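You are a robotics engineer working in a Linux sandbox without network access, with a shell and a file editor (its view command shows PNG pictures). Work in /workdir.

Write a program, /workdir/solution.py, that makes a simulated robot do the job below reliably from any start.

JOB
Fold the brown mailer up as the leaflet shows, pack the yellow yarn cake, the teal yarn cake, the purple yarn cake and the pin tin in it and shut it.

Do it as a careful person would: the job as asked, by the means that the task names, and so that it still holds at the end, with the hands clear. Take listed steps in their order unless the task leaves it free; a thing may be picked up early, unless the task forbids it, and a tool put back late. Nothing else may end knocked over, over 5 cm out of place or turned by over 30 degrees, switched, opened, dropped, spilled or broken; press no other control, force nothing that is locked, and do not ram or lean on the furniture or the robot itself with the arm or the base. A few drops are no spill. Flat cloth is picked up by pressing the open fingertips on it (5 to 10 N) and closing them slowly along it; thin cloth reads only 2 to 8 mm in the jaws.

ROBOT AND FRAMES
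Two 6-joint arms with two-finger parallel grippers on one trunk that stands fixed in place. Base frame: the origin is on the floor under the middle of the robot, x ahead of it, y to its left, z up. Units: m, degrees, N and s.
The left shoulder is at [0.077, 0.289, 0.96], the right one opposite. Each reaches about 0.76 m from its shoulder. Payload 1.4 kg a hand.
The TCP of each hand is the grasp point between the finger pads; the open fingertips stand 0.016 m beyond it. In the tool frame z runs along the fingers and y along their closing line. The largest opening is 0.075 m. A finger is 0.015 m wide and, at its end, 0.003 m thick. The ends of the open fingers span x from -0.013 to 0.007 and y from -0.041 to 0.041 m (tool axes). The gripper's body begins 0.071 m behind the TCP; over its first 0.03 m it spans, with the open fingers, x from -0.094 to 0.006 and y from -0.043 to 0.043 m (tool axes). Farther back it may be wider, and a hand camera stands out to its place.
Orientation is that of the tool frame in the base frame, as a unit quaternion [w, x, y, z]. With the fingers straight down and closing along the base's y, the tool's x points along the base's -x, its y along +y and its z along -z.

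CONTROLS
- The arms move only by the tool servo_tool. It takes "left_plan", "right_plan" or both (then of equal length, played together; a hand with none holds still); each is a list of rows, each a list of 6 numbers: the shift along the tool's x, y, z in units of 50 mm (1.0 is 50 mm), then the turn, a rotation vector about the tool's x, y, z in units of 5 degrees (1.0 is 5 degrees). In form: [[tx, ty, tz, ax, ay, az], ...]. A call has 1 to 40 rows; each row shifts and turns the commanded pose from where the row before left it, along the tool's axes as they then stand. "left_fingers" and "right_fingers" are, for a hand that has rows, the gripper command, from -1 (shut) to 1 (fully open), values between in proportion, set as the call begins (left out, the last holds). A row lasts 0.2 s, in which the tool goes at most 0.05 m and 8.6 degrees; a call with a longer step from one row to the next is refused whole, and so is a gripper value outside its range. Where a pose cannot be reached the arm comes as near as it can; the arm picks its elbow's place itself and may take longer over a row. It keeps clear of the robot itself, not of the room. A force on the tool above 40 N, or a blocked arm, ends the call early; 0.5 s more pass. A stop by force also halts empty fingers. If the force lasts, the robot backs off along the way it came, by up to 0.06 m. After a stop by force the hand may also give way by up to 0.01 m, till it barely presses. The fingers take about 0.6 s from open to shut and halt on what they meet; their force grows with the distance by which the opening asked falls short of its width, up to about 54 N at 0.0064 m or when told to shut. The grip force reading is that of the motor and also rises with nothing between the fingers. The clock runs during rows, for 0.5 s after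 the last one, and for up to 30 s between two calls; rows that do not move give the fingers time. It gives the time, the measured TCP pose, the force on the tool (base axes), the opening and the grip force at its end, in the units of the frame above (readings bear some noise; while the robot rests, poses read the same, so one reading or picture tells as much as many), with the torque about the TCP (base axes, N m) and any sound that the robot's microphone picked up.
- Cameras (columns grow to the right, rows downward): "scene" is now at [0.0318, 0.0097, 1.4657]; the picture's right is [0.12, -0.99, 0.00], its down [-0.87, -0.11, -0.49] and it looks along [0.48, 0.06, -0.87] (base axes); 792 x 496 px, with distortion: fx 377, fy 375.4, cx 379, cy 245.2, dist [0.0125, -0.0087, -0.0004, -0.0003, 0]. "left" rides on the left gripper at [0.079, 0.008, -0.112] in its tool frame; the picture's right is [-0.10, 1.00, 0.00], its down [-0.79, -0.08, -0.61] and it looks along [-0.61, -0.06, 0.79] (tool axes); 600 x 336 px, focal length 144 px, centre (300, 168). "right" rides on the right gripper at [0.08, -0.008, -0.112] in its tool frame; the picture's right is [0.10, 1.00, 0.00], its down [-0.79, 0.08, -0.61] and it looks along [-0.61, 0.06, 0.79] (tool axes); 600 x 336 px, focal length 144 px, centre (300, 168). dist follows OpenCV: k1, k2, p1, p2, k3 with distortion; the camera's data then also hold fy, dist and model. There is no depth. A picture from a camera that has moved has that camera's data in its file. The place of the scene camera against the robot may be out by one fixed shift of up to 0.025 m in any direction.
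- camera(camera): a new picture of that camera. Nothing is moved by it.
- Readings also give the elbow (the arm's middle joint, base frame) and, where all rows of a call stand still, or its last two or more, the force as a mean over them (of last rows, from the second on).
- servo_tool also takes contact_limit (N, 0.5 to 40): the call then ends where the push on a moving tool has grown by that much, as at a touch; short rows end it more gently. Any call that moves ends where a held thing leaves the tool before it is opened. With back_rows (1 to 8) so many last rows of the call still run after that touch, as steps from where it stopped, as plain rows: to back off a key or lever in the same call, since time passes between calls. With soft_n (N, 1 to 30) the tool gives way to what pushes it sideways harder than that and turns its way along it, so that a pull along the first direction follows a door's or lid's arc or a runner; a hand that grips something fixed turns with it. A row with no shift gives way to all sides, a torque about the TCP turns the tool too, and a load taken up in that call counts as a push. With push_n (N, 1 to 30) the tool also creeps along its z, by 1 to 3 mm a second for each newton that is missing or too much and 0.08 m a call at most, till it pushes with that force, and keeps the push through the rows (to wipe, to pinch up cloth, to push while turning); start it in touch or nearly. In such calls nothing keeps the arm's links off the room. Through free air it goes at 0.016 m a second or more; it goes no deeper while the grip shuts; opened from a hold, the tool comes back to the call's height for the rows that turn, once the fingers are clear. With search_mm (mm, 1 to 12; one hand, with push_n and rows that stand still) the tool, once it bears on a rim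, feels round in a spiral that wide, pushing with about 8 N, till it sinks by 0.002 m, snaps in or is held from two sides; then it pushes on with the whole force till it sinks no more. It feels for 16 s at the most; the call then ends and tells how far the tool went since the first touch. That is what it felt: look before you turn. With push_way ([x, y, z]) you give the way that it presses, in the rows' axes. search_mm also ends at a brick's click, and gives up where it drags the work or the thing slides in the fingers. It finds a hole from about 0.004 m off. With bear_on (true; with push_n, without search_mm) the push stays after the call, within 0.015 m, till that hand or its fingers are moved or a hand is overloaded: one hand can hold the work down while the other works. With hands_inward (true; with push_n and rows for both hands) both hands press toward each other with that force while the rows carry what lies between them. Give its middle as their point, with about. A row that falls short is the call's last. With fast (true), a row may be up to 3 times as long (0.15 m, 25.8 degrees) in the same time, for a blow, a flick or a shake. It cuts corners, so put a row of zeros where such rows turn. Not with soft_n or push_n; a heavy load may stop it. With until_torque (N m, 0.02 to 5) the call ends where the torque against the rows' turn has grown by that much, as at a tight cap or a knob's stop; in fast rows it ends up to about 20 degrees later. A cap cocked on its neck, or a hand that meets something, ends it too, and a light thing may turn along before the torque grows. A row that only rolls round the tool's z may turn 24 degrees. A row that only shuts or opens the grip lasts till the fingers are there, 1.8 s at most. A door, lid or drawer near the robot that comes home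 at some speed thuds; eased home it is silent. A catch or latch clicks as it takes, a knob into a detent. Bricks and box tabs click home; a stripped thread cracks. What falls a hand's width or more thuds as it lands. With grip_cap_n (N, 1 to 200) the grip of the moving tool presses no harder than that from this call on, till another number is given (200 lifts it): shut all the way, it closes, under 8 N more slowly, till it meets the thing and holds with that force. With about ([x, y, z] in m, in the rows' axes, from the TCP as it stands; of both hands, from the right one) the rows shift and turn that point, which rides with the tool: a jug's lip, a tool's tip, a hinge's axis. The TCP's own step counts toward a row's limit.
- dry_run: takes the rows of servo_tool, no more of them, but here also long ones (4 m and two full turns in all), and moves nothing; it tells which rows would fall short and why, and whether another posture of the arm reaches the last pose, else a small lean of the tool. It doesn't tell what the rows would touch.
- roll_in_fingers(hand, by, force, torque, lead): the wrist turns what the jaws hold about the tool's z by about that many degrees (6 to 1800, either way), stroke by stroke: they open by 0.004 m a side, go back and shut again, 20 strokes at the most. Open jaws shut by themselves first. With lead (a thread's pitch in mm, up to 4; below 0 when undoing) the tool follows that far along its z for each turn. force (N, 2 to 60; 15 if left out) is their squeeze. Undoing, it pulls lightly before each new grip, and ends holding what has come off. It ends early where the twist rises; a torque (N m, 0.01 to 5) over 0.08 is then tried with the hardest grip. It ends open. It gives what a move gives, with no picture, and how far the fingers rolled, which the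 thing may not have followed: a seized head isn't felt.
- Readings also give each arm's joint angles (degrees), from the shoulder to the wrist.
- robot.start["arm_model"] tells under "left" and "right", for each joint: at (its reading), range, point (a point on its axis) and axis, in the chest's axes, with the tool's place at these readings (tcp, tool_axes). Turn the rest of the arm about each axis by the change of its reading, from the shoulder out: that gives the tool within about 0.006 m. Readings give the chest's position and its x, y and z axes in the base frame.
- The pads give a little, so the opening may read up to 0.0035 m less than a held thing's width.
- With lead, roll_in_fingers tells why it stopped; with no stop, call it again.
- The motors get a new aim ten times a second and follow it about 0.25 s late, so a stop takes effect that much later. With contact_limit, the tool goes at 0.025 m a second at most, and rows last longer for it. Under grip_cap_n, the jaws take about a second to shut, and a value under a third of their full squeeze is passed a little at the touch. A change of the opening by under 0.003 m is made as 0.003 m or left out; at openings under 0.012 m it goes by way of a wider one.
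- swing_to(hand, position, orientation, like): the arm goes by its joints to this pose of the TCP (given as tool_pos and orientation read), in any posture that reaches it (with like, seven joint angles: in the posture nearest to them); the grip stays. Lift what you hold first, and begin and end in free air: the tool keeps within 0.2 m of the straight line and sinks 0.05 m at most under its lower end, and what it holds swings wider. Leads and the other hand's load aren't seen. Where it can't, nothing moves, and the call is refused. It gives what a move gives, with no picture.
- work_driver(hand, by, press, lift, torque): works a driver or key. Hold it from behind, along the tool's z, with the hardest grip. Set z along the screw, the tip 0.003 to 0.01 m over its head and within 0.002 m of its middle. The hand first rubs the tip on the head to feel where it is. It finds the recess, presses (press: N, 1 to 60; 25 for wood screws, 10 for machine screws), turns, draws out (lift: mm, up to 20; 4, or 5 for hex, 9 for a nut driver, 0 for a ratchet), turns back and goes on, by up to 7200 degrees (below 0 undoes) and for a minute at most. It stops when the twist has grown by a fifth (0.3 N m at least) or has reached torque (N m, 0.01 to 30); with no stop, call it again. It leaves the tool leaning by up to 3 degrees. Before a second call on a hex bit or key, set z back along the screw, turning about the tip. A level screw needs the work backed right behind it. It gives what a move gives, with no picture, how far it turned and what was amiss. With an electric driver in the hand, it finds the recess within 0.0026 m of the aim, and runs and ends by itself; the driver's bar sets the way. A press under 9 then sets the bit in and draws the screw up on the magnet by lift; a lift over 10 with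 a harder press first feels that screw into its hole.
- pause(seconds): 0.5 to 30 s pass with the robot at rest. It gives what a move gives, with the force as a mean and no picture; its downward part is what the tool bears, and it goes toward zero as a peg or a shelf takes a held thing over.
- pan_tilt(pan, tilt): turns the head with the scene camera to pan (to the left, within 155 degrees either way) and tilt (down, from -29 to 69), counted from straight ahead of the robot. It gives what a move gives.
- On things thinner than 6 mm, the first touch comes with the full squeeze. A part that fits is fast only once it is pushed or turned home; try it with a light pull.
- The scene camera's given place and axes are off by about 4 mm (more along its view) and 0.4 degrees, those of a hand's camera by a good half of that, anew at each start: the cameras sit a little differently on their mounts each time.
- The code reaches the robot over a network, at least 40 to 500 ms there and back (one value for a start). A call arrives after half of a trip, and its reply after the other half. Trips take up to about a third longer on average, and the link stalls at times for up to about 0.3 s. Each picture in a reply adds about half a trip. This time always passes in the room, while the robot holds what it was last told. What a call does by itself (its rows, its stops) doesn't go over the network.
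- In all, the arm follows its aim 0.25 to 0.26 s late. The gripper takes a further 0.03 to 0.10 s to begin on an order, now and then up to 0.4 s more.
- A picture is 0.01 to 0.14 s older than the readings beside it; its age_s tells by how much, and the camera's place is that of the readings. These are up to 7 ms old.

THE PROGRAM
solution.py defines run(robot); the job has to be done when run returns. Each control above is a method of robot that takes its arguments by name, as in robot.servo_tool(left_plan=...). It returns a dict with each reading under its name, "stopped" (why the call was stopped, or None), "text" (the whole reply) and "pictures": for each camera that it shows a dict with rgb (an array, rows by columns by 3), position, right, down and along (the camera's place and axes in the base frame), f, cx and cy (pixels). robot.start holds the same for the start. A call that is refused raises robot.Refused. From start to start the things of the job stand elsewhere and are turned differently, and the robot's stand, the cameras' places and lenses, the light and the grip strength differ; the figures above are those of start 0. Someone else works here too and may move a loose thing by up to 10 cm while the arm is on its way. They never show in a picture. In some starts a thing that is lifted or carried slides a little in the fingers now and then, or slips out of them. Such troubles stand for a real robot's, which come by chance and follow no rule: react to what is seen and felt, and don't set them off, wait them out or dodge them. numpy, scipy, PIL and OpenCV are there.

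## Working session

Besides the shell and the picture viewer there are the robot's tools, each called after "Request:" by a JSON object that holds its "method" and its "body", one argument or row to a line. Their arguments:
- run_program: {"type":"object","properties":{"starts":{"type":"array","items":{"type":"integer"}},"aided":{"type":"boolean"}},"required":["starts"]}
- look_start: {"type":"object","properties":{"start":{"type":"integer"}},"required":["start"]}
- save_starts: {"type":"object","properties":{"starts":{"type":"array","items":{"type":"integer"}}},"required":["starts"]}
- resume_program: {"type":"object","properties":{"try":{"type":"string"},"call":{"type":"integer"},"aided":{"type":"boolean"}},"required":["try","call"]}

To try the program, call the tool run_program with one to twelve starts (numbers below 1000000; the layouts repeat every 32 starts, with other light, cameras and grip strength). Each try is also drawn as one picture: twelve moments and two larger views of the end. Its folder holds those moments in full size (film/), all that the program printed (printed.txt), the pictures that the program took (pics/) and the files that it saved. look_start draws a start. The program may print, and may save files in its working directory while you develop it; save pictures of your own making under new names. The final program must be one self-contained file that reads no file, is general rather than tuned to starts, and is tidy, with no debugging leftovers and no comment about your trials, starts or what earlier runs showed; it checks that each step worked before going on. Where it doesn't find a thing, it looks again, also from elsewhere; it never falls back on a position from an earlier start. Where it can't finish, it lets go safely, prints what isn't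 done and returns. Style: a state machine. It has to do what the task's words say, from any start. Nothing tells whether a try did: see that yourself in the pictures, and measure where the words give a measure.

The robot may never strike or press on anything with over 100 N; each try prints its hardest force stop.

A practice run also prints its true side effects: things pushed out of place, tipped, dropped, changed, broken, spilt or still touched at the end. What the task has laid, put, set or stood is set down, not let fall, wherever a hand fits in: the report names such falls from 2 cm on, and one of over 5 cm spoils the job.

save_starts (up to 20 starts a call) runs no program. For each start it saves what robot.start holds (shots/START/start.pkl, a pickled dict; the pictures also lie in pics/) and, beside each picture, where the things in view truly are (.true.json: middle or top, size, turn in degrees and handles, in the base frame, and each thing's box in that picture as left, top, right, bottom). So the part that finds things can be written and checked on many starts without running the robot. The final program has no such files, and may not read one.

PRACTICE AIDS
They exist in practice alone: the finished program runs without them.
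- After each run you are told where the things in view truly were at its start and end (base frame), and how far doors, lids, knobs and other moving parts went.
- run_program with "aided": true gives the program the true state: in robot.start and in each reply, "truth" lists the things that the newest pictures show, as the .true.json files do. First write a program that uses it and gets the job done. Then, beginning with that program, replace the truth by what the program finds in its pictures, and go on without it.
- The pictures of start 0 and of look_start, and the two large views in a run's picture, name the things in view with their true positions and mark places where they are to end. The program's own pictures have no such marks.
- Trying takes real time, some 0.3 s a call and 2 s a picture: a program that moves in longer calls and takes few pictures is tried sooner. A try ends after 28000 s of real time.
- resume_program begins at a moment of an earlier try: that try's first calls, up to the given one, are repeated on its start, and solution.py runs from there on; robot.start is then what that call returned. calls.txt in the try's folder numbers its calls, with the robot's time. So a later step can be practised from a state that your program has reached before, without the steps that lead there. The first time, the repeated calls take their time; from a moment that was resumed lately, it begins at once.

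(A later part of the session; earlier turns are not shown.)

```bash
cd /workdir; cat src/c_motion.py src/d_hands.py
```

```text
# ---------------------------------------------------------------- moving the arms

FRICTION = vec(0.42, 0.22, 0.3, 0.72, 0.7, 0.77)       # how far each joint rests behind its command when idle
GEAR_LOSS = 0.15                                       # and how much farther for each degree of strain
WEIGHT = vec(0, 36, 26, 4.3, 4.3, 0)                   # what each joint carries (N)
SAG = vec(0, 0.014, 0.055, 0.05, 0.14, 0)              # the share of it that the motors do not make up for
MOST_STRAIN, MOST_LAG = 15.0, 100.0                    # an arm that lags much more counts as blocked
BACKLASH = vec(0.2, 0.06, 0.02, 0.07, 0.1, 0.06)       # how far each link rests behind its motor
STIFFNESS = vec(80, 80, 80, 10, 10, 10) * 1000 * RAD   # N mm for a degree


def matrix_of(quaternion):
    return Rotation.from_quat(np.roll(quaternion, -1)).as_matrix()


def wrench(push=()):
    return np.r_[push, np.zeros(6)][:6]


def friction(hand, joints, strain):
    """For each joint, the dead band about its command and the sag under the arm's weight (degrees)."""
    _, frame, places, ways = chain(hand, joints)
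    levers = jacobian(places[5] + 50 * frame[:, 2], places, ways)[2] / RAD
    levers[1] = 0.6 * levers[1] + 0.4 * jacobian((places[2] + places[3]) / 2, places, ways)[2, 1] / RAD
    carried = WEIGHT * levers / STIFFNESS
    return FRICTION + GEAR_LOSS * np.abs(carried + strain), SAG * carried


class Rig:
    """The robot, driven in true coordinates: it makes up for the arms' errors and their joints' friction."""

    def __init__(self, robot):
        self.robot = robot
        self.belief = Belief()
        self.reading = robot.start
        self.clicks = 0
        self.site = None
        self.head = None
        self.seen = None
        self.shape = {}
        self.locked = set()
        self.carried = None
        self.command = {hand: self.read_joints(hand) for hand in HANDS}
        self.exact = dict.fromkeys(HANDS, False)
        self.way = {hand: np.zeros(6) for hand in HANDS}
        self.strain = {hand: np.zeros(6) for hand in HANDS}
        self.goal = {hand: None for hand in HANDS}
        self.push = {hand: np.zeros(6) for hand in HANDS}

    def read_tool(self, hand):
        return np.array(self.reading[hand + "_tool_pos"]) * 1000, matrix_of(self.reading[hand + "_orientation"])

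    def read_joints(self, hand):
        """The joint readings, sharpened with the finer reading of the tool's place."""
        joints = np.delete(np.array(self.reading[hand + "_joint angles"], float), 2)
        at, _, places, ways = chain(hand, joints)
        slope = jacobian(at, places, ways)[:3]
        return joints + slope.T @ np.linalg.solve(slope @ slope.T + 8 * np.eye(3), self.read_tool(hand)[0] - at)

    def joints(self, hand):
        return self.read_joints(hand) - BACKLASH * self.way[hand]

    def tip(self, hand):
        """The true pose of the point midway between the fingers' ends."""
        place, axes = chain(hand, self.joints(hand), self.belief[hand])[:2]
        return place + axes @ TIP, axes

    def width(self, hand):
        return self.reading[hand + "_width"] * 1000

    def solve(self, hand, pose, seed=None):
        return solve_arm(hand, pose, seed, self.belief[hand])

    def view(self, name):
        view = View(name, self.robot.camera(camera=name)["pictures"][name])
        if name in HANDS:
            view.read_tool, view.joints = self.read_tool(name), self.joints(name)
        return view

    def fill(self, commands):
        """The commands with further rows put in wherever a step would be too long."""
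        rows = {hand: [self.command[hand]] for hand in commands}
        for targets in zip(*commands.values()):
            steps = [(chain(hand, rows[hand][-1]), chain(hand, target)) for hand, target in zip(commands, targets)]
            parts = int(np.ceil(max(max(np.linalg.norm(b[0] - a[0]) / 42, np.linalg.norm(rotvec(a[1].T @ b[1])) / 7.6, 1)
                                    for a, b in steps)))
            for hand, target in zip(commands, targets):
                rows[hand] += list(np.linspace(rows[hand][-1], target, parts + 1)[1:])
        return rows

    def send(self, commands, openings=None, **options):
        """Play rows of commanded joint angles, as many for each hand.

        A stop sets both arms' commands back to where the arms are.  Unless a thing is being carried, the
        stop that reports a thing leaving the fingers is only card giving way, and the rows go on.
        """
        options.update({hand + "_fingers": float(np.clip(width / 37.5 - 1, -1, 1))
                        for hand, width in (openings or {}).items()})
        for _ in range(12):
            rows = self.fill(commands)
            for hand in rows:
                poses = [chain(hand, joints)[:2] for joints in rows[hand][:41]]
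                options[hand + "_plan"] = [np.r_[a[1].T @ (b[0] - a[0]) / 50, rotvec(a[1].T @ b[1]) / 5].tolist()
                                           for a, b in zip(poses, poses[1:])]
            self.reading = self.robot.servo_tool(**options)
            self.clicks += self.reading["text"].count("click")
            stop, played = self.reading["stopped"], len(poses) - 1
            holding = {hand: self.command[hand] for hand in HANDS if stop and hand not in rows and self.push[hand].any()}
            self.command.update({hand: rows[hand][played] for hand in rows})
            for hand in HANDS if stop else rows if "out of reach" in self.reading["text"] else ():
                self.command[hand], self.exact[hand] = self.read_joints(hand), False
            if stop and (self.carried or "left the tool" not in stop):
                raise Failure(stop)
            if stop:
                played = int(re.search(r"row (\d+)|$", stop)[1] or played) - 1
            commands = {hand: rows[hand][played + 1:] for hand in rows}
            count = len(next(iter(commands.values())))
            if not count:
                return
            commands.update({hand: [command] * count for hand, command in holding.items()})
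        raise Failure("the arms were stopped again and again")

    def swing(self, hand, pose):
        """Go by the joints to a pose in free air, after which the arm's command is known exactly."""
        joints = solve_arm(hand, pose)[0]
        self.reading = self.robot.swing_to(hand=hand, position=((pose[0] - pose[1] @ TIP) / 1000).tolist(),
                                           orientation=np.roll(Rotation.from_matrix(pose[1]).as_quat(), 1).tolist())
        self.command[hand], self.exact[hand] = joints, True
        self.way[hand] = np.clip((joints - self.read_joints(hand)) / FRICTION, -1, 1)
        self.goal[hand], self.push[hand], self.strain[hand] = None, np.zeros(6), np.zeros(6)

    def lead(self, hand, aims):
        """Commands under which the joints, for all their friction, follow the aims and push as asked."""
        now, way, before, rows = self.joints(hand), self.way[hand], self.strain[hand], []
        for *pose, push in aims:
            joints, miss = self.solve(hand, pose, now)
            if miss > 7:
                raise Failure(f"the {hand} hand cannot reach {np.round(pose[0])}")
            _, _, places, ways = chain(hand, joints)
            slope = jacobian(pose[0], places, ways)
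            strain = slope.T @ (push / vec(RAD, RAD, RAD, 1, 1, 1)) / STIFFNESS
            strain /= max(1, np.abs(strain).max() / MOST_STRAIN, np.linalg.norm(slope[:3] @ strain) / MOST_LAG)
            way = np.clip(way + (joints - now + strain - before) / 0.2, -1, 1)
            band, sag = friction(hand, joints, strain)
            rows.append(joints + (BACKLASH + band) * way + sag + strain)
            now, before = joints, strain
        self.way[hand], self.strain[hand] = way, before
        return rows

    def move(self, paths, openings=None, step=12.0, hold=2, least=1, **options):
        """Take the fingertips through aims (as many for each hand), at most step mm to a row.

        An aim is a place, tool axes and, if the hand is to push there, a force or a wrench.
        """
        aims = {}
        for hand, path in paths.items():
            aims[hand] = [(*(self.goal[hand] or self.tip(hand)), self.push[hand])]
            aims[hand] += [(*aim[:2], wrench(*aim[2:])) for aim in (path if isinstance(path, list) else [path])]
        rows = {hand: [] for hand in aims}
        for pairs in zip(*(zip(path, path[1:]) for path in aims.values())):
            parts = int(np.ceil(max(max(np.linalg.norm(b[0] - a[0]) / step, least,
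                                        np.linalg.norm(rotvec(a[1].T @ b[1])) / min(7, step / 2.5)) for a, b in pairs)))
            for hand, (a, b) in zip(aims, pairs):
                rows[hand] += [(*blend(a, b, k), a[2] + (b[2] - a[2]) * k) for k in np.arange(1, parts + 1) / parts]
        commands = {hand: self.lead(hand, rows[hand]) for hand in aims}
        for hand in aims:
            commands[hand] += commands[hand][-1:] * hold
            self.goal[hand], self.push[hand] = rows[hand][-1][:2], rows[hand][-1][2]
        self.send(commands, openings, **options)

    def miss(self, hand):
        """From the fingertips to their goal."""
        return self.goal[hand][0] - self.tip(hand)[0]

    def settle(self, hands, tolerance=1.0, tries=4):
        """Nudge the joints until the fingertips are on their goals."""
        for _ in range(tries):
            commands = {}
            for hand in hands:
                place, axes = self.tip(hand)
                miss = np.r_[self.goal[hand][0] - place, rotvec(self.goal[hand][1] @ axes.T)]
                if np.linalg.norm(miss[:3]) < tolerance:
                    continue
                slope = jacobian(place, *chain(hand, self.joints(hand))[2:]) * vec(1, 1, 1, .3, .3, .3)[:, None]
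                miss[3:] *= 0.3
                step = np.linalg.solve(slope.T @ slope + 0.02 * np.eye(6), slope.T @ miss)
                way = np.clip(self.way[hand] + step / 0.1, -1, 1)
                band = friction(hand, self.joints(hand), self.strain[hand])[0]
                command = self.command[hand] + step + (band + BACKLASH) * (way - self.way[hand]) * 0.9
                commands[hand], self.way[hand] = [command] * 2, way
            if not commands:
                return
            self.send(commands)


# ---------------------------------------------------------------- ways of using the hands

def stance(hand, lean=0, toward=0, heading=0):
    """Tool axes in the box frame.

    The hand leans towards the robot (toward = 0) or its own side (90).  The fingers close from left
    to right (heading = 0) or from front to back (90, their broad side turned to the other hand).
    """
    mirror = np.diag([1.0, -SIDE[hand], 1.0])
    return mirror @ rz(toward) @ ry(-lean) @ rz(heading - toward) @ mirror @ DOWN


def sided(hand, x, y, z):
    """A point or direction, its y counted towards the hand's own side."""
    return vec(x, SIDE[hand] * y, z)


def above(pose, height):
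    return pose[0] + UP * height, pose[1]


def touching(point, normal, axes, opening=0, finger=None):
    """The pose in which a fingertip just touches a surface at this point.

    Of open fingers it is the one that lies in the direction given as finger.
    """
    x, y, _ = axes.T @ normal
    if finger is None:
        return point + normal * (6.5 * abs(x) + 3 * abs(y)), axes
    closing = axes[:, 1] * np.sign(axes[:, 1] @ finger)
    return point + normal * (6.5 * abs(x) + 1.5 * abs(y)) - closing * (opening / 2 + 1.5), axes


def placed(rig, aims):
    """Aims in the box frame, turned into the base frame."""
    origin, frame = rig.belief.box()
    return [(origin + frame @ place, frame @ axes, (wrench(*push).reshape(2, 3) @ frame.T).ravel())
            for place, axes, *push in (aims if isinstance(aims, list) else [aims])]


def work(rig, hand, aims, opening=None, **options):
    """Move one hand through aims given in the box frame."""
    rig.move({hand: placed(rig, aims)}, None if opening is None else {hand: opening}, **options)


def reaches(rig, hand, poses):
    """Whether the hand gets to all these poses without stretching or folding its arm to the utmost."""
    return all(miss < 1 and 42 < joints[2] < 165 for joints, miss in (rig.solve(hand, pose) for pose in poses))


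def parking(hand):
    return sided(hand, 270, 400, 950), DOWN


def park(rig, *hands):
    """Take the hands aside, out of the head camera's way."""
    rig.move({hand: parking(hand) for hand in hands}, step=40, hold=0)
    for hand in hands:
        if not rig.exact[hand]:
            rig.swing(hand, parking(hand))


def lift_off(rig, hand, distance=70):
    """Take the push off and draw the fingers back the way they point, unless that leads to the robot's body."""
    place, axes = rig.goal[hand]
    away = 1.2 * UP if axes[0, 2] > 0.8 else unit(UP - axes[:, 2])
    rig.move({hand: [(place, axes), (place + UP * 8, axes), (place + away * distance, axes)]}, step=15, least=2, hold=0)


def let_go(rig, hand, opening=30):
    """Take the push off, open the fingers, draw them back and park the hand."""
    rig.move({hand: rig.tip(hand)}, least=3, hold=1)
    rig.move({hand: rig.goal[hand]}, {hand: opening}, hold=3, grip_cap_n=200)
    lift_off(rig, hand)
    park(rig, hand)


def hold_down(rig, hand, x, y, axes):
    """Pin the card to the table with the shut fingertips."""
    pose = touching(sided(hand, x, y, CARD), UP, axes)
    work(rig, hand, above(pose, 25), 0, step=30)
    work(rig, hand, above(pose, 1), step=8, hold=1)
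    work(rig, hand, (*pose, -18 * UP), least=4)


def pinch(rig, hand, approach, grip, opening, force, thickness=CARD):
    """Lower the open fingers astride a wall and shut them on it."""
    work(rig, hand, approach, opening, step=30)
    work(rig, hand, grip, step=10)
    rig.settle([hand], 1.2, 3)
    work(rig, hand, grip, 0, hold=7, grip_cap_n=force)
    if not thickness / 2 < rig.width(hand) < thickness + 5:
        raise Failure(f"the {hand} hand did not get hold of the card")
```

```bash
cd /workdir; cat src/f_fold.py
```

```text
# ---------------------------------------------------------------- folding the tray

STOP = 140  # a crease that is held here for some seconds springs back to about square
STIFF = {"front": 3.1, "back": 3.1, "lid": 2.8, "tuck": 2.6, "ear": 0.8, "wing": 1.1}  # N mm for a degree


def spring(stiffness, angle, rest=0):
    """The torque (N mm) with which a crease resists at this angle: it yields beyond some ten degrees."""
    return stiffness * max(0, min(angle - rest, 0.42 * angle + 6))


def bend(angles, name, angle, x, y, axes, rest=0, extra=0, opening=0, finger=None):
    """The aim at which a fingertip, on the outside of a panel at (x, y), holds its crease at this angle."""
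    frame, shift = panel_frames({**angles, name: angle})[name]
    _, point, axis, _ = PANELS[name]
    radius = np.linalg.norm(np.cross(vec(x, y, CARD / 2) - point, axis))
    force = spring(STIFF[name.split()[-1]], angle, rest) / radius + extra
    return *touching(frame @ vec(x, y, 0) + shift, -frame[:, 2], axes, opening, finger), force * frame[:, 2]


def check_crease(rig, name, least, *guesses):
    """Look how far a crease stays folded; it has to be at least so far."""
    angle = look(rig, *({name: guess} for guess in guesses))[name]
    if angle < least:
        raise Failure(f"the {name} stands at {angle:.0f} degrees only")


def look_held(rig, held):
    """Find the mailer while a hand holds these creases at these angles; they spring back afterwards."""
    shape = dict(rig.shape)
    look(rig, held, spread=2)
    rig.shape = shape


def pry(rig, hand, crease, outward, length, axes, tilt):
    """Raise a flat flap a little: one finger pins the card behind its crease, the other levers its edge up."""
    hinge, span = np.cross(outward, UP), length + 14
    level, wide = -132 / span, min(75, span + 8)
    corner = UP * 6.5 * abs(axes[2, 0])
    closing = axes[:, 1] * np.sign(axes[:, 1] @ outward)

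    def aim(height, angle, opening, down=0, inward=0, share=0):
        lever, behind = turn(hinge * angle), 16 if opening > span else 14
        place = crease + UP * (CARD + height) - outward * behind + lever @ (corner + closing * opening / 2)
        return place, lever @ axes, np.r_[-down * UP - inward * outward, np.cross(outward * span * share / 2, down * UP)]

    work(rig, hand, aim(30, level, wide), wide, step=30)
    work(rig, hand, aim(6, level, wide), step=8)
    rig.settle([hand], 1, 3)
    work(rig, hand, [aim(0, level, wide, 4), aim(0, level, wide, 7)], step=3)
    press = 22 if length > 45 else 13
    work(rig, hand, aim(0, level, span, press, 2.5, 0.6), 0, least=4, hold=6, grip_cap_n=1 + 0.3 * press)
    if rig.width(hand) > length - 3:
        work(rig, hand, aim(0, level + 2, span, press, 2.5, 1), least=3, hold=0)
        work(rig, hand, aim(0, tilt, span, press, 2.5, 1), step=10, hold=6)
    work(rig, hand, aim(25, tilt - 5, span), rig.width(hand) + 4, step=10, grip_cap_n=200)


def pry_flap(rig, hand, name):
    """Lift a flap's edge off the table, so that a finger gets under it later."""
    lean = np.interp(SIDE[hand] * rig.belief["box"][1], (-100, -30), (20, 0))
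    crease, outward, length, axes, tilt, least = {
        "front": ((-54, 35, 0), (-1, 0, 0), 52.5, stance(hand, 8, 90, 90), 40, 23),
        "wing": ((168, 87.2, 0), (0, 1, 0), 43.8, stance(hand, 30), 30, 9),
        "inner": ((0, 158.1, 0), (0, 1, 0), 50.4, stance(hand, lean), 42, 10)}[name.split()[-1]]
    pry(rig, hand, sided(hand, *crease), sided(hand, *outward), length, axes, tilt)
    lift_off(rig, hand, 40)
    park(rig, hand)
    check_crease(rig, name, least, tilt / 2, 0)


def raise_back(rig):
    """Scoop the lid up by its wing, which raises the back wall, and then crease that wall from behind."""
    hand, scoop = "right", stance("right", 62, 75, -15)

    def under(x, y, z):
        return touching(sided(hand, x, y, z), UP, scoop, 72, -UP)

    def lifted(angle, radius, y=64):
        return bend({}, "back", angle, 54 + radius, -y, ry(-min(0.5 * angle, 40)) @ scoop, opening=72, finger=-UP)

    def pushed(angle, radius=46, y=68, toward=90, extra=0):
        return bend({}, "back", angle, 54 + radius, -y, stance(hand, 52, toward, toward - 90), 50, extra)

    rest = rig.belief.angles()["back"]
    hold_down(rig, "left", -25, 30, stance("left", 42, 0, 90))
    if rest < 30:
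        work(rig, hand, under(150, 165, 40), 72, step=30)
        work(rig, hand, under(150, 143, 0.5), step=10)
        work(rig, hand, [under(150, 110, 0.5), (*under(148, 64, 1.5), sided(hand, 0, -1.5, 0))], step=6)
        rising = (10, 92), (25, 85), (40, 78), (57, 70), (75, 65), (90, 62), (105, 62)
        work(rig, hand, [lifted(*stage) for stage in rising], step=8, hold=10)
        work(rig, hand, [lifted(75, 65), lifted(50, 70)[:2], lifted(35, 80)[:2], lifted(35, 80, 150)[:2]], step=12)
    else:
        work(rig, hand, above(pushed(6, 95, 190, 80), 50), 0, step=30)
    work(rig, hand, pushed(6, 95, 160, 80), 0, step=12)
    work(rig, hand, [pushed(6, 95, toward=80), pushed(30, 65), pushed(55, 52)] +
         [pushed(angle) for angle in (75, 90, 105, 120, STOP)], step=10)
    work(rig, hand, pushed(STOP, extra=3), least=3, hold=30)
    work(rig, hand, [pushed(120), pushed(100)[:2], pushed(65)[:2], pushed(55, 60, 170)[:2]], step=12)
    lift_off(rig, hand)
    lift_off(rig, "left")
    park(rig, *HANDS)
    check_crease(rig, "back", 62, 75, 50, 25, 0)


def swing_front(rig):
    """Pinch the front wall and turn it about its crease, as far as the raised lid leaves room for the hand."""
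    hand, rest = "right", rig.belief.angles()["front"]
    first = max(60, rest + 10)
    inward, up = ry(first) @ UP, ry(first) @ vec(-1, 0, 0)
    edge = on_panel({"front": rest}, "front", -106.5, -58)
    depth = min(22, (edge[2] - 11) / up[2])
    across = depth * np.tan((first - rest) * RAD)

    def gripping(angle):
        return on_panel({"front": angle}, "front", depth - 106.5, -58), ry(angle - 90) @ stance(hand, 35, 90, 90)

    around, axes = edge + inward * (across / 2 + 3) - up * depth, gripping(first)[1]
    work(rig, hand, (around - axes[:, 2] * 55, axes), across + 24, step=30)
    work(rig, hand, (around, axes), step=8)
    rig.settle([hand], 2, 2)
    work(rig, hand, gripping(first), 0, least=4, hold=4, grip_cap_n=30)
    work(rig, hand, [(*gripping(angle), -UP) for angle in (80, 95, 108)], step=15, hold=20)
    work(rig, hand, [gripping(angle) for angle in (90, 65)], step=15, hold=0)
    work(rig, hand, gripping(63), 24, grip_cap_n=200)
    lift_off(rig, hand)
    park(rig, hand)
    check_crease(rig, "front", 48, 60, 30)


def crease_front(rig):
    """Press the front wall over to its stop from outside."""
    hand = "right"

    def pushed(angle, extra=0):
        axes = stance(hand, 45, np.interp(angle, (60, 100), (55, 90)), 90)
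        return bend({}, "front", angle, -96, -32, axes, 55, extra)

    work(rig, hand, above(pushed(38), 50), 0, step=30)
    hold_down(rig, "left", 10, 25, stance("left", 42, 90, 90))
    work(rig, hand, pushed(38), step=10)
    work(rig, hand, [pushed(angle) for angle in (60, 80, 100, 120, STOP)], step=8)
    work(rig, hand, pushed(STOP, extra=10), least=3, hold=50)
    work(rig, hand, [pushed(120), pushed(100)[:2], pushed(72)[:2]], step=12)
    lift_off(rig, hand)
    lift_off(rig, "left")
    park(rig, *HANDS)
    check_crease(rig, "front", 62, 80, 55)
    rig.shape["front"] = 76  # seen edge-on from the head, it shows no more than that it has passed the check


def hold_front(rig, hand):
    """Pinch the front wall and press it on the table: that holds the mailer and keeps the wall upright."""
    grip = front_grip(hand, rig.belief.angles()["front"])
    pinch(rig, hand, above(grip, 55), grip, 28, 20)
    work(rig, hand, (*front_grip(hand, 87), -8 * UP), least=3)
    look_held(rig, {"front": 87})


EAR_STANCES = {"front": (vec(38, 55, 90), vec(48, 100, 90)), "back": (vec(22, 62, -83), vec(31, 60, -74))}
EAR_APPROACHES = {"front": [(-10, 36, 38)], "back": [(12, 40, 40), (12, 32, 6), (8, 8, 2)]}
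EAR_PATH = ((-26, 18), (0, 18), (30, 18), (60, 18), (90, 18), (112, 18), (STOP, 17), (115, 16), (95, 16), (62, 16))


def push_flap(rig, hand, approach, aims, settle=False):
    """Fold a small flap over with the shut fingertips.

    The approach counts from the first aim; the last three aims let the flap spring back.
    """
    way = [(aims[0][0] + sided(hand, *offset), aims[0][1]) for offset in approach]
    work(rig, hand, way[0], 0, step=25, hold=1)
    work(rig, hand, way[1:] + aims[:1], step=12, hold=0)
    work(rig, hand, aims[1:-3], step=8, hold=0)
    if settle:
        rig.settle([hand], 1.5, 3)
    rig.reading = rig.robot.pause(seconds=5)
    work(rig, hand, aims[-3:], step=8)
    lift_off(rig, hand)


def fold_ears(rig, hand):
    """Fold both ears of one side in while the other hand holds the front wall."""
    hold_front(rig, OTHER[hand])
    for wall, way in (("back", 1), ("front", -1)):
        first, last = EAR_STANCES[wall]
        aims = [bend(rig.belief.angles(), f"{hand} {wall} ear", angle, way * (54 + height),
                     SIDE[hand] * np.interp(angle, (100, STOP), (129, 133)),
                     stance(hand, *first + (last - first) * np.clip(angle / 90, 0, 1)),
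                     rest=0 if i < 7 else 80, extra=wall == "front" and angle == STOP)
                for i, (angle, height) in enumerate(EAR_PATH)]
        push_flap(rig, hand, EAR_APPROACHES[wall], aims)
    park(rig, hand)
    let_go(rig, OTHER[hand])
    rig.shape.update({"back": min(rig.shape["back"], 72), hand + " front ear": 90})
    check_crease(rig, hand + " back ear", 60, 82, 40, 0)


def rolled(hand, outer, roll):
    """The creases of a side: the outer wall's, and the two at its top, which share the roll."""
    rim = np.interp(roll, (25, 90), (0, 35))
    return {hand + " outer": outer, hand + " rim": rim, hand + " inner": roll - rim}


def side_aim(hand, outer, roll, radius, tilt, lean, opening, finger, force=0.8):
    """The aim at which one fingertip holds the side so far rolled up, bearing on its inner wall."""
    frame, shift = panel_frames(rolled(hand, outer, roll))[hand + " inner"]
    axes = rx(-SIDE[hand] * tilt) @ stance(hand, lean)
    place = frame @ sided(hand, 0, 158.1 + radius, 0) + shift
    return *touching(place, -frame[:, 2], axes, opening, sided(hand, 0, finger, 0)), force * frame[:, 2]


def raise_side(rig, hand, most):
    """Scoop a side up until its outer wall stands; it sinks back about half way."""
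    def under(y, z):
        return touching(sided(hand, 0, y, z), UP, rx(-SIDE[hand] * 62) @ stance(hand, 18), 60, -UP)

    rising = (10, 22, 18), (25, 28, 18), (45, 36, 20), (68, 46, 24), (most, 56, 28)
    hold_front(rig, OTHER[hand])
    work(rig, hand, under(228, 40), 60, step=30)
    work(rig, hand, under(222, 1.5), step=10)
    work(rig, hand, under(190, 1.5), step=6)
    work(rig, hand, [side_aim(hand, outer, roll, 30, 62, lean, 60, 1) for outer, roll, lean in rising], step=8, hold=20)
    work(rig, hand, [side_aim(hand, outer, roll, 30, 62, 28, 60, 1, 0) for outer, roll in ((68, 46), (50, 38), (30, 30))],
         step=10)
    lift_off(rig, hand)
    park(rig, hand)
    let_go(rig, OTHER[hand])
    rig.shape[hand + " inner"] = 20
    check_crease(rig, hand + " outer", 32, 47, 20, 0)


def ear_grip(hand, back, ear=90):
    """The pose in which the fingers pinch a folded back ear."""
    name = hand + " back ear"
    frame, shift = panel_frames({"back": back, name: ear})[name]
    square = panel_frames({"back": 90, name: 90})[name][0]
    return frame @ sided(hand, 84, 123, CARD / 2) + shift, frame @ square.T @ stance(hand, 48)


def hold_back_ear(rig, hand):
    """Pinch a back ear, which lets the hand hold the mailer down and draw the back wall upright."""
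    angles = rig.belief.angles()
    grip = ear_grip(hand, angles["back"], angles[hand + " back ear"])
    pinch(rig, hand, above(grip, 60), grip, 30, 20)
    work(rig, hand, (*ear_grip(hand, 78), -7 * UP), least=3)
    look_held(rig, {"back": 78, hand + " back ear": 90})


def hold_side(rig, hand):
    """Pinch a finished side wall and press it on the table."""
    grip = sided(hand, -7, 94.8, 41), stance(hand, 57)
    pinch(rig, hand, (grip[0] + vec(-8, 0, 80), grip[1]), grip, 30, 15, 10)
    work(rig, hand, (*grip, -7 * UP), least=3)
    look(rig)


ROLL = [  # the outer wall's angle, the roll, the hand's tilt and lean, its opening
    [(40, 24, 50, 36, 48), (57, 24, 48, 38, 48), (75, 28, 42, 40, 48), (88, 45, 36, 42, 48), (89, 70, 30, 42, 48),
     (90, 92, 22, 42, 48), (90, 108, 15, 42, 48)],
    [(90, 130, 8, 42, 40)], [(90, 148, 3, 42, 31)]]
TWISTS = (10, 1000), (17, 1500), (24, 1800), (32, 2000)  # the pinch's turn, and its torque (N mm)


def twist_aim(hand, twist, down, torque):
    """The aim of a pinch on the doubled side wall that is turned inwards by this angle.

    The outer pad bears on the wall's top while the inner fingertip drags the inner wall down.
    """
    sine, cosine, thick = np.sin(twist * RAD), np.cos(twist * RAD), 9.8
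    axes = rx(SIDE[hand] * twist) @ stance(hand, 38)
    depth = (22 + thick * sine) / cosine
    opening = thick * cosine + depth * sine
    place = sided(hand, 0, 99.7 - thick, 57.6 - depth) + sided(hand, 0, cosine, sine) * opening / 2
    return place, axes, vec(0, 0, -down, SIDE[hand] * torque, 0, 0)


def roll_side(rig, hand, first):
    """Roll an inner wall over the ears, pinch the doubled wall and twist it till the tabs click into the floor.

    A second grip and twist then drives them all the way in.
    """
    holder, clicks = OTHER[hand], rig.clicks
    (hold_back_ear if first else hold_side)(rig, holder)
    start = side_aim(hand, 25, 24, 37, 50, 36, 48, -1)[:2]
    work(rig, hand, above(start, 60), 48, step=30)
    work(rig, hand, start, step=15)
    for stage in ROLL:
        work(rig, hand, [side_aim(hand, outer, roll, 37, tilt, lean, opening, -1, 2 if 40 < roll < 120 else 1)
                         for outer, roll, tilt, lean, opening in stage], stage[-1][4], step=8, hold=3)
        if first and stage is ROLL[0]:
            work(rig, holder, (*ear_grip(holder, 89), -7 * UP), least=3)
    for grip in range(3):
        if grip > 1 and rig.clicks > clicks:
            break
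        work(rig, hand, twist_aim(hand, 5, 2, 0), 22, least=4, hold=3, grip_cap_n=200)
        work(rig, hand, twist_aim(hand, 5, 6, 400), 0, hold=8)
        if not grip:
            let_go(rig, holder)
        work(rig, hand, [twist_aim(hand, twist, 12, torque) for twist, torque in TWISTS], least=3, hold=8 if grip else 25)
        work(rig, hand, twist_aim(hand, 26, 6, 600), 0, least=4, hold=3, grip_cap_n=15)
        work(rig, hand, twist_aim(hand, 10, 2, 0), 0, least=4, hold=1)
    work(rig, hand, twist_aim(hand, 5, 0, 0), 34, least=3, hold=1, grip_cap_n=200)
    lift_off(rig, hand)
    park(rig, hand)
    square = {"front", "back", *(f"{hand} {name}" for name in ("front ear", "back ear", "outer", "rim", "inner"))}
    angles = look(rig, dict.fromkeys(square - rig.locked, 90), rolled(hand, 60, 100), rolled(hand, 48, 24), spread=6)
    if rig.clicks == clicks or angles[hand + " outer"] < 78:
        raise Failure(f"the tabs of the {hand} wall did not click into the floor")
    rig.locked |= square
```

```bash
cd /workdir; cat src/e_table.py
```

```text
# ---------------------------------------------------------------- the table and what stands on it

# Areas in the box frame (x from, x to, y from, y to) for each stage of the mailer: its own, and with what
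# the hands need low down.
FLAT, RAISED, LOCKED = STAGES = range(3)
TRAY_AREA = [(-107, 107, -144, 144), (-54, 54, -212, 212)]
BLANK_AREA = TRAY_AREA + [(107, 205, -131, 131), (107, 258, -85, 85)]
AREAS = BLANK_AREA, TRAY_AREA, [(-56, 56, -102, 180)]
ROOMS = (BLANK_AREA + [(-10, 35, -228, 228), (107, 230, -283, 0), (-125, -107, -64, 37)],
         TRAY_AREA + [(-68, 91, -315, 315), (-191, -107, -117, 0), (54, 190, -195, 195)],
         [(-68, 75, -260, 315), (-195, -54, -120, -70)])
TOLERANCES = (7, 9, 3), (10, 18, 5), (6, 15, 4)
HANDY = vec(390, -20, 0)   # the mailer's place (x, y, yaw) at which both hands reach all of it best
PIVOT = vec(45, 0, 0)      # the point of the blank about which it turns in the least room
TRUNK = vec(155, 880)      # the robot's own body reaches so far forward and so high
HULL = vec(*[(x, y, z) for x in (-94, 7) for y in (-47, 47) for z in (-71, -111)],
           *[(102, y, z) for y in (-22, 22) for z in (-125, -153)],
           *[(x, y, -190) for x in (-86, -2) for y in (-42, 42)])  # corners of the hand, from the fingertips


def seen_from(places, points):
    """Points of the table in the box frame, for each of these places of the mailer."""
    places, points = np.reshape(places, (-1, 1, 3)), np.asarray(points)
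    local = (points[..., 0] - places[..., 0] + 1j * (points[..., 1] - places[..., 1])) * np.exp(-1j * RAD * places[..., 2])
    return local.real, local.imag


def apart(points, places, areas):
    """How far each point is from the nearest of the areas, with the mailer at any of the places (below 0: inside)."""
    x, y = seen_from(places, points)
    beyond = np.array([(np.maximum(x0 - x, x - x1), np.maximum(y0 - y, y - y1)) for x0, x1, y0, y1 in areas])
    return (np.linalg.norm(np.maximum(beyond, 0), axis=1) + np.minimum(beyond.max(1), 0)).min((0, 1))


class Site:
    """The table's edges, the leaflet that leans back on its stand, and where the things to be packed stand."""

    def __init__(self, table, edges, leaflet):
        self.table = table
        self.front, self.right = edges
        self.corner, self.axes = leaflet[0], rz(leaflet[1])
        self.things = {}
        self.packed = []
        self.places = self.work_place(FLAT), self.work_place(RAISED), HANDY + (13, 0, 0)

    def inland(self, points):
        return np.minimum(points[..., 0] - self.front, points[..., 1] - self.right)

    def off_leaflet(self, points):
        depth, width, height = np.moveaxis((points - self.corner) @ self.axes, -1, 0)
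        return np.maximum((0.7 * height - depth) / 1.22, -width)

    def stand(self):
        """Points along the two sides of the leaflet's stand that face the work."""
        steps = np.arange(0, 300, 20)[:, None]
        return self.corner + np.r_[steps * self.axes[:, 1], steps[:10] * self.axes[:, 0]]

    def others(self, name=None):
        return np.array([foot for other, foot in self.things.items() if other != name] + [vec(0, 0, 0)])

    def headroom(self, pose):
        """How far the hand keeps from the leaflet and the robot's body."""
        hull = pose[0] + HULL @ pose[1].T
        return min(self.off_leaflet(np.r_[hull, [pose[0]]]).min(), (hull[:, ::2] - TRUNK).max(1).min() - 20)

    def work_place(self, stage):
        """The handiest place for the mailer at which it, and the left hand behind it, keep off the leaflet."""
        xs, ys = (range(350, 401, 5), range(-130, -19, 5)) if stage == FLAT else (range(380, 401, 2), [HANDY[1]])
        areas = BLANK_AREA if stage == FLAT else TRAY_AREA + [(0, 80, 0, 300)]

        def cost(place):
            crowding = max(0, 12 - apart(self.stand(), place, areas).min()) + max(0, self.front + 66 - place[0])
            return np.abs(place - HANDY) @ (1, 0.7, 0) + 20 * crowding

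        return min((vec(x, y, 0) for x in xs for y in ys), key=cost)

    def route(self, start, goal, areas):
        """One or two legs, each a row of places, that lead the mailer round the leaflet to its goal."""
        first, last = (vec(x, y, wrap(yaw)) + rz(yaw) @ PIVOT for x, y, yaw in (start, goal))
        trunk = vec(*[(TRUNK[0] + 15, y) for y in range(-450, 300, 30)])
        gap = min(11, apart(self.stand(), [start, goal], areas).min()) - 3

        def legs(*bends):
            ways = [np.linspace(a, b, 9) for a, b in zip((first, *bends), (*bends, last))]
            return [way - [rz(yaw) @ PIVOT for yaw in way[:, 2]] for way in ways]

        def cost(route):
            places = np.concatenate(route)
            return (np.linalg.norm(np.diff(places, axis=0) * (1, 1, 2), axis=1).sum() + 40 * len(route)
                    + 40 * max(0, gap - apart(self.stand(), places, areas).min())
                    + 3 * max(0, -apart(trunk, places[2:], areas).min())
                    + 60 * np.sum(apart(self.others(), places, areas) < RADIUS + 8))

        return min([legs()] + [legs(vec(x, y, yaw)) for x in range(360, 481, 20) for y in range(-220, 61, 20)
                               for yaw in np.linspace(first[2], last[2], 5)], key=cost)


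# ---------------------------------------------------------------- carrying things

LEAN = 25  # a thing is held with the hand leaning so far, as it has to lean over the tray's wall


def around(foot, name, axes, up=UP):
    """The pose in which the fingers' ends lie along the upper part of a round thing that stands at foot."""
    return foot + up * max(THINGS[name][0] - 9, 13) + axes[:, 2] * 8, axes


def in_tray(rig, foot):
    return "left rim" in rig.locked and apart([foot], rig.belief["box"], [(-45, 45, -80, 80)])[0] < 0


def tray_grip(rig, hand, name, slot):
    """The grip on a thing at this place of the tray: the hand keeps off the lid by tipping what is near it."""
    tip = ry(np.interp(slot[0], (-20, -3, 20), (0, -10, -18)))
    foot = vec(*slot, CARD + RADIUS * abs(tip[2, 0]))
    return placed(rig, around(foot, name, tip @ stance(hand, LEAN, 90, 90), tip[:, 2]))[0][:2]


def best_grip(rig, hand, name, foot, lean=LEAN):
    """The grip on a thing at this place that keeps clear of its neighbours, the leaflet and the robot, or None."""
    def merit(toward):
        place, axes = grip = around(foot, name, stance(hand, lean, toward, toward))
        fingers = place + vec(*[(x, y, z) for x, z in ((0, 0), (-25, -22), (-45, -45)) for y in (-38, 38)]) @ axes.T
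        offsets = fingers[:, None] - rig.site.others(name)
        neighbours = np.maximum(np.linalg.norm(offsets[..., :2], axis=-1) - RADIUS - 7, offsets[..., 2] - 30).min()
        return min(neighbours, rig.site.headroom(grip), rig.site.headroom(above(grip, 60)), 15) - 0.03 * abs(toward - 50)

    if in_tray(rig, foot):
        return tray_grip(rig, hand, name, np.ravel(seen_from(rig.belief["box"], [foot])))
    for toward in sorted(range(-60, 151, 15), key=merit, reverse=True):
        grip = around(foot, name, stance(hand, lean, toward, toward))
        if merit(toward) > -2 and reaches(rig, hand, [grip, above(grip, 60)]):
            return grip
    return None


def nearer_hand(foot):
    return "left" if foot[1] > 0 else "right"


def free_spot(rig, hand, name, room, lean):
    """The nearest place out of the way at which this hand can set a thing down and pack it from later, or None."""
    site, source = rig.site, rig.site.things[name]
    spots = vec(*[(x, y, site.table) for x in range(240, 641, 10) for y in range(-480, 501, 10)])
    spots = spots[(site.inland(spots) > 30) & (site.off_leaflet(spots) > 45) & (room(spots) > RADIUS + 14)
                  & (np.linalg.norm(spots[:, None] - site.others(name), axis=-1).min(1) > 70)
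                  & (SIDE[hand] * spots[:, 1] > 0)]
    order = np.argsort(np.linalg.norm(spots - source, axis=1) + np.abs(spots[:, 0] - 400) / 3 - 3 * np.minimum(room(spots), 55))
    for spot in spots[order[:60]]:
        if all(best_grip(rig, hand, name, spot, angle) for angle in {lean, LEAN}):
            return spot
    return None


def locate(rig, *names):
    """Find these things anywhere on the table: with the head camera, and failing that with the hands' cameras."""
    missing = set(names)
    for view in itertools.chain(glances(rig), overviews(rig)) if missing else ():
        for name in sorted(missing):
            foot = find_thing(view, rig.belief, rig.site, name)
            if foot is not None:
                rig.site.things[name] = foot
                missing.remove(name)
        if not missing:
            break
    if missing:
        raise Failure(f"the {min(missing)} is not to be seen")


def take(rig, hand, name, lean=LEAN):
    """Hover over a thing, see with the hand's camera that it is still there, and grip it."""
    site = rig.site
    for _ in range(3):
        expected = site.things[name]
        grip = best_grip(rig, hand, name, expected, lean)
        if grip is None:
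            raise Failure(f"the {hand} hand cannot get at the {name}")
        rig.move({hand: above(grip, 70)}, {hand: 54 if in_tray(rig, expected) else 70}, step=30, hold=3, grip_cap_n=200)
        del site.things[name]
        foot = find_thing(rig.view(hand), rig.belief, site, name, expected, (130, 130))
        if foot is None:
            break
        site.things[name] = foot
        if np.linalg.norm(foot - expected) < 12:
            grip = grip[0] + foot - expected, grip[1]
            rig.move({hand: [above(grip, 40), grip]}, step=10)
            rig.settle([hand], 1.5, 2)
            rig.move({hand: grip}, {hand: 0}, hold=8, grip_cap_n=6)
            if not holds(rig, hand):
                break
            rig.carried = hand, name, grip
            return grip
    raise Failure(f"the {name} was not where the hand went for it")


def holds(rig, hand):
    return 22 < rig.width(hand) < 52


def haul(rig, path, **options):
    """Move the hand that carries a thing, and make sure that it still has it."""
    hand, name, _ = rig.carried
    rig.move({hand: path}, **options)
    if not holds(rig, hand):
        raise Failure(f"the {name} slipped from the fingers")


def low_way(rig, goal):
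    """Poses that take the carried thing to just above the goal, no higher than the things on the way call for."""
    _, name, grip = rig.carried
    line = np.linspace(grip[0], goal[0], 30)[:, None, :2]
    height = 10 if np.linalg.norm(line - rig.site.others(name)[:, :2], axis=-1).min() > 62 else 40
    return [above(grip, height), above(goal, height)]


def set_down(rig, pose, spare=18):
    """Lower the carried thing until it stands, open the fingers by so much and raise them."""
    hand = rig.carried[0]
    haul(rig, [above(pose, 2), (*pose, -0.8 * UP)], step=8, least=2)
    rig.carried = None
    rig.move({hand: pose}, {hand: rig.width(hand) + spare}, hold=3, grip_cap_n=200)
    rig.move({hand: above(pose, 60)}, step=15, hold=0)


def put_aside(rig, name, room):
    """Carry a thing out of the way; where its own side of the table has no room, pass it to the other hand."""
    site, hand = rig.site, nearer_hand(rig.site.things[name])
    for hand in (hand, OTHER[hand]):
        lean = next((lean for lean in (LEAN, 35, 45, 15) if best_grip(rig, hand, name, site.things[name], lean)), None)
        if lean is not None:
            break
    else:
        raise Failure(f"neither hand can get at the {name}")
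    spot = free_spot(rig, hand, name, room, lean)
    if spot is None:
        spot = passing_spot(rig, hand, name, lean)
    goal = best_grip(rig, hand, name, spot, lean)
    take(rig, hand, name, lean)
    haul(rig, low_way(rig, goal), step=20)
    set_down(rig, goal)
    site.things[name] = spot
    park(rig, hand)


def passing_spot(rig, hand, name, lean):
    """A place just over the table's middle, on the flat blank if need be, that both hands reach."""
    site = rig.site
    for x in (400, 340, 460):
        spot = sided(hand, x, -20, site.table)
        spot[2] += CARD * (apart([spot], rig.belief["box"], BLANK_AREA)[0] < RADIUS / 2)
        if (not rig.shape and np.linalg.norm(site.others(name) - spot, axis=1).min() > 70
                and best_grip(rig, hand, name, spot, lean) and best_grip(rig, OTHER[hand], name, spot)):
            return spot
    raise Failure(f"there is no room to put the {name} aside")


# ---------------------------------------------------------------- sliding the mailer

DRAG, GIVE = 2.3, 5  # the force (N) that slides the pressed card, and how far the fingers move before it does
BLANK_GRIPS = [(x, s * y) for x, y in ((0, 180), (0, 125), (80, 115), (-80, 115), (165, 100), (0, 55), (160, 45), (235, 50))
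               for s in (1, -1)]


def pressing(rig, hand, grip, places, stances):
    """Poses in which the shut fingers ride on this point of the mailer through these places, or None."""
    points = [vec(x, y, rig.site.table + CARD) + rz(yaw) @ vec(*grip, 0) for x, y, yaw in places]
    for axes in stances if rig.site.inland(np.array(points)).min() > 10 else ():
        poses = [touching(point, UP, axes) for point in points]
        if min(map(rig.site.headroom, poses)) > 0 and reaches(rig, hand, [above(poses[0], 50), poses[-1], above(poses[-1], 50)]):
            return poses
    return None


def sliding_paths(rig, places):
    """For each hand a path on the mailer: far apart on the flat blank, on the floor once its walls are bent."""
    options = {}
    for hand in HANDS:
        if rig.shape:
            grips, stances = [(-5, SIDE[hand] * 60)], [rz(places[0][2]) @ stance(hand, 30, 90, 90)]
        else:
            grips, stances = BLANK_GRIPS, [stance(hand, 15, 90), stance(hand, 25, 45), stance(hand, 35, 45)]
        options[hand] = [path for grip in grips if (path := pressing(rig, hand, grip, places, stances))]

    def merit(pair):
        left, right = (np.array([pose[0] for pose in path]) for path in pair)
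        awkward = sum(np.abs(path[:, 0] - 400).max() for path in (left, right)) + np.abs(left + right)[:, 1].max()
        return min(np.linalg.norm(left[0] - right[0]), 260) - awkward / 4 - 20 * max(0, 140 - (left - right)[:, 1].min())

    pairs = list(itertools.product(options["left"], options["right"]))
    if not pairs or not rig.shape and merit(max(pairs, key=merit)) < 0:
        return None
    return dict(zip(HANDS, max(pairs, key=merit)))


def slide(rig, leg):
    """Press both hands on the mailer and take it along this leg, as far as they can follow it in one stroke."""
    for count in (9, 7, 5, 3):
        places = leg[:count:2]
        if (count == 3 or abs(places[-1][2] - places[0][2]) < 50) and (paths := sliding_paths(rig, places)):
            break
    else:
        raise Failure("the hands cannot get at the mailer to slide it")
    press, level = -8 * UP, vec(1, 1, 0)
    rig.move({hand: above(paths[hand][0], 50) for hand in HANDS}, dict.fromkeys(HANDS, 0), step=30, grip_cap_n=200)
    rig.move({hand: [above(paths[hand][0], 1), (*paths[hand][0], press)] for hand in HANDS}, step=10, least=3, hold=1)
    landed, pull = {hand: rig.miss(hand) * level for hand in HANDS}, dict.fromkeys(HANDS, 0)
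    for i in range(1, len(places)):
        aims = {}
        for hand in HANDS:
            way = paths[hand][i][0] - paths[hand][i - 1][0]
            way /= max(np.linalg.norm(way), 2)
            aims[hand] = paths[hand][i][0] + GIVE * way, paths[hand][i][1], press + DRAG * way + pull[hand]
        rig.move(aims, step=10, least=3, hold=1)
        pull = {hand: np.clip(pull[hand] + (rig.miss(hand) * level - landed[hand]) / 20, -2, 2) for hand in HANDS}
    rig.move({hand: [rig.tip(hand), above(rig.tip(hand), 70)] for hand in HANDS}, step=20, least=2, hold=0)
    park(rig, *HANDS)
    rig.belief.reset(WHERE["box"], places[-1], 1)


def front_grip(hand, angle):
    """The pose in which the fingers pinch the raised front wall."""
    return on_panel({"front": angle}, "front", -84, SIDE[hand] * 38), ry(angle - 90) @ stance(hand, 35, 90, 90)


def tow(rig, leg):
    """Pinch the raised front wall and lead the mailer along this leg."""
    for hand in HANDS[::1 if leg[0][1] > HANDY[1] else -1]:
        place, axes = grip = front_grip(hand, rig.belief.angles()["front"])
        path = [(vec(x, y, rig.site.table) + rz(yaw) @ place, rz(yaw) @ axes) for x, y, yaw in leg]
        if reaches(rig, hand, [above(path[0], 55), *path[::4]]):
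            break
    else:
        raise Failure("the hands cannot get at the mailer to move it")
    pinch(rig, hand, above(grip, 55), grip, 28, 20)
    rig.move({hand: path[1:]}, step=10)
    rig.settle([hand], 1.5, 3)
    let_go(rig, hand)
    rig.belief.reset(WHERE["box"], leg[-1], 1)


def arrange(rig, stage):
    """Get the mailer to its work place, with the things out of its way and out of the hands' way."""
    site, areas, goal = rig.site, AREAS[stage], rig.site.places[stage]
    tolerance = TOLERANCES[max(stage, bool(rig.shape))]
    for _ in range(16):
        look(rig)
        for name in site.things:
            foot = find_thing(rig.seen, rig.belief, site, name, site.things[name], (130, 130))
            site.things[name] = site.things[name] if foot is None else foot
        locate(rig, *set(THINGS) - set(site.things) - set(site.packed))
        place = rig.belief["box"] * (1, 1, 0) + (0, 0, wrap(rig.belief["box"][2]))
        legs = site.route(place, goal, areas) if np.any(np.abs(place - goal) > tolerance) else []
        if len(legs) > 1 and np.all(np.abs(legs[0][-1] - place) < (12, 12, 4)):
            del legs[0]

        def room(points):
            return np.min([apart(points, np.concatenate([[place], *legs]), areas),
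                           *(apart(points, site.places[later], ROOMS[later]) for later in STAGES[stage:])], axis=0)

        blocking = [name for name, foot in site.things.items() if room([foot])[0] < RADIUS + 5 and not in_tray(rig, foot)]
        if blocking:
            put_aside(rig, min(blocking, key=lambda name: room([site.things[name]])[0]), room)
        elif legs:
            (tow if rig.shape.get("front", 0) > 45 else slide)(rig, legs[0])
        else:
            return
    raise Failure("the mailer does not get to its work place")
```

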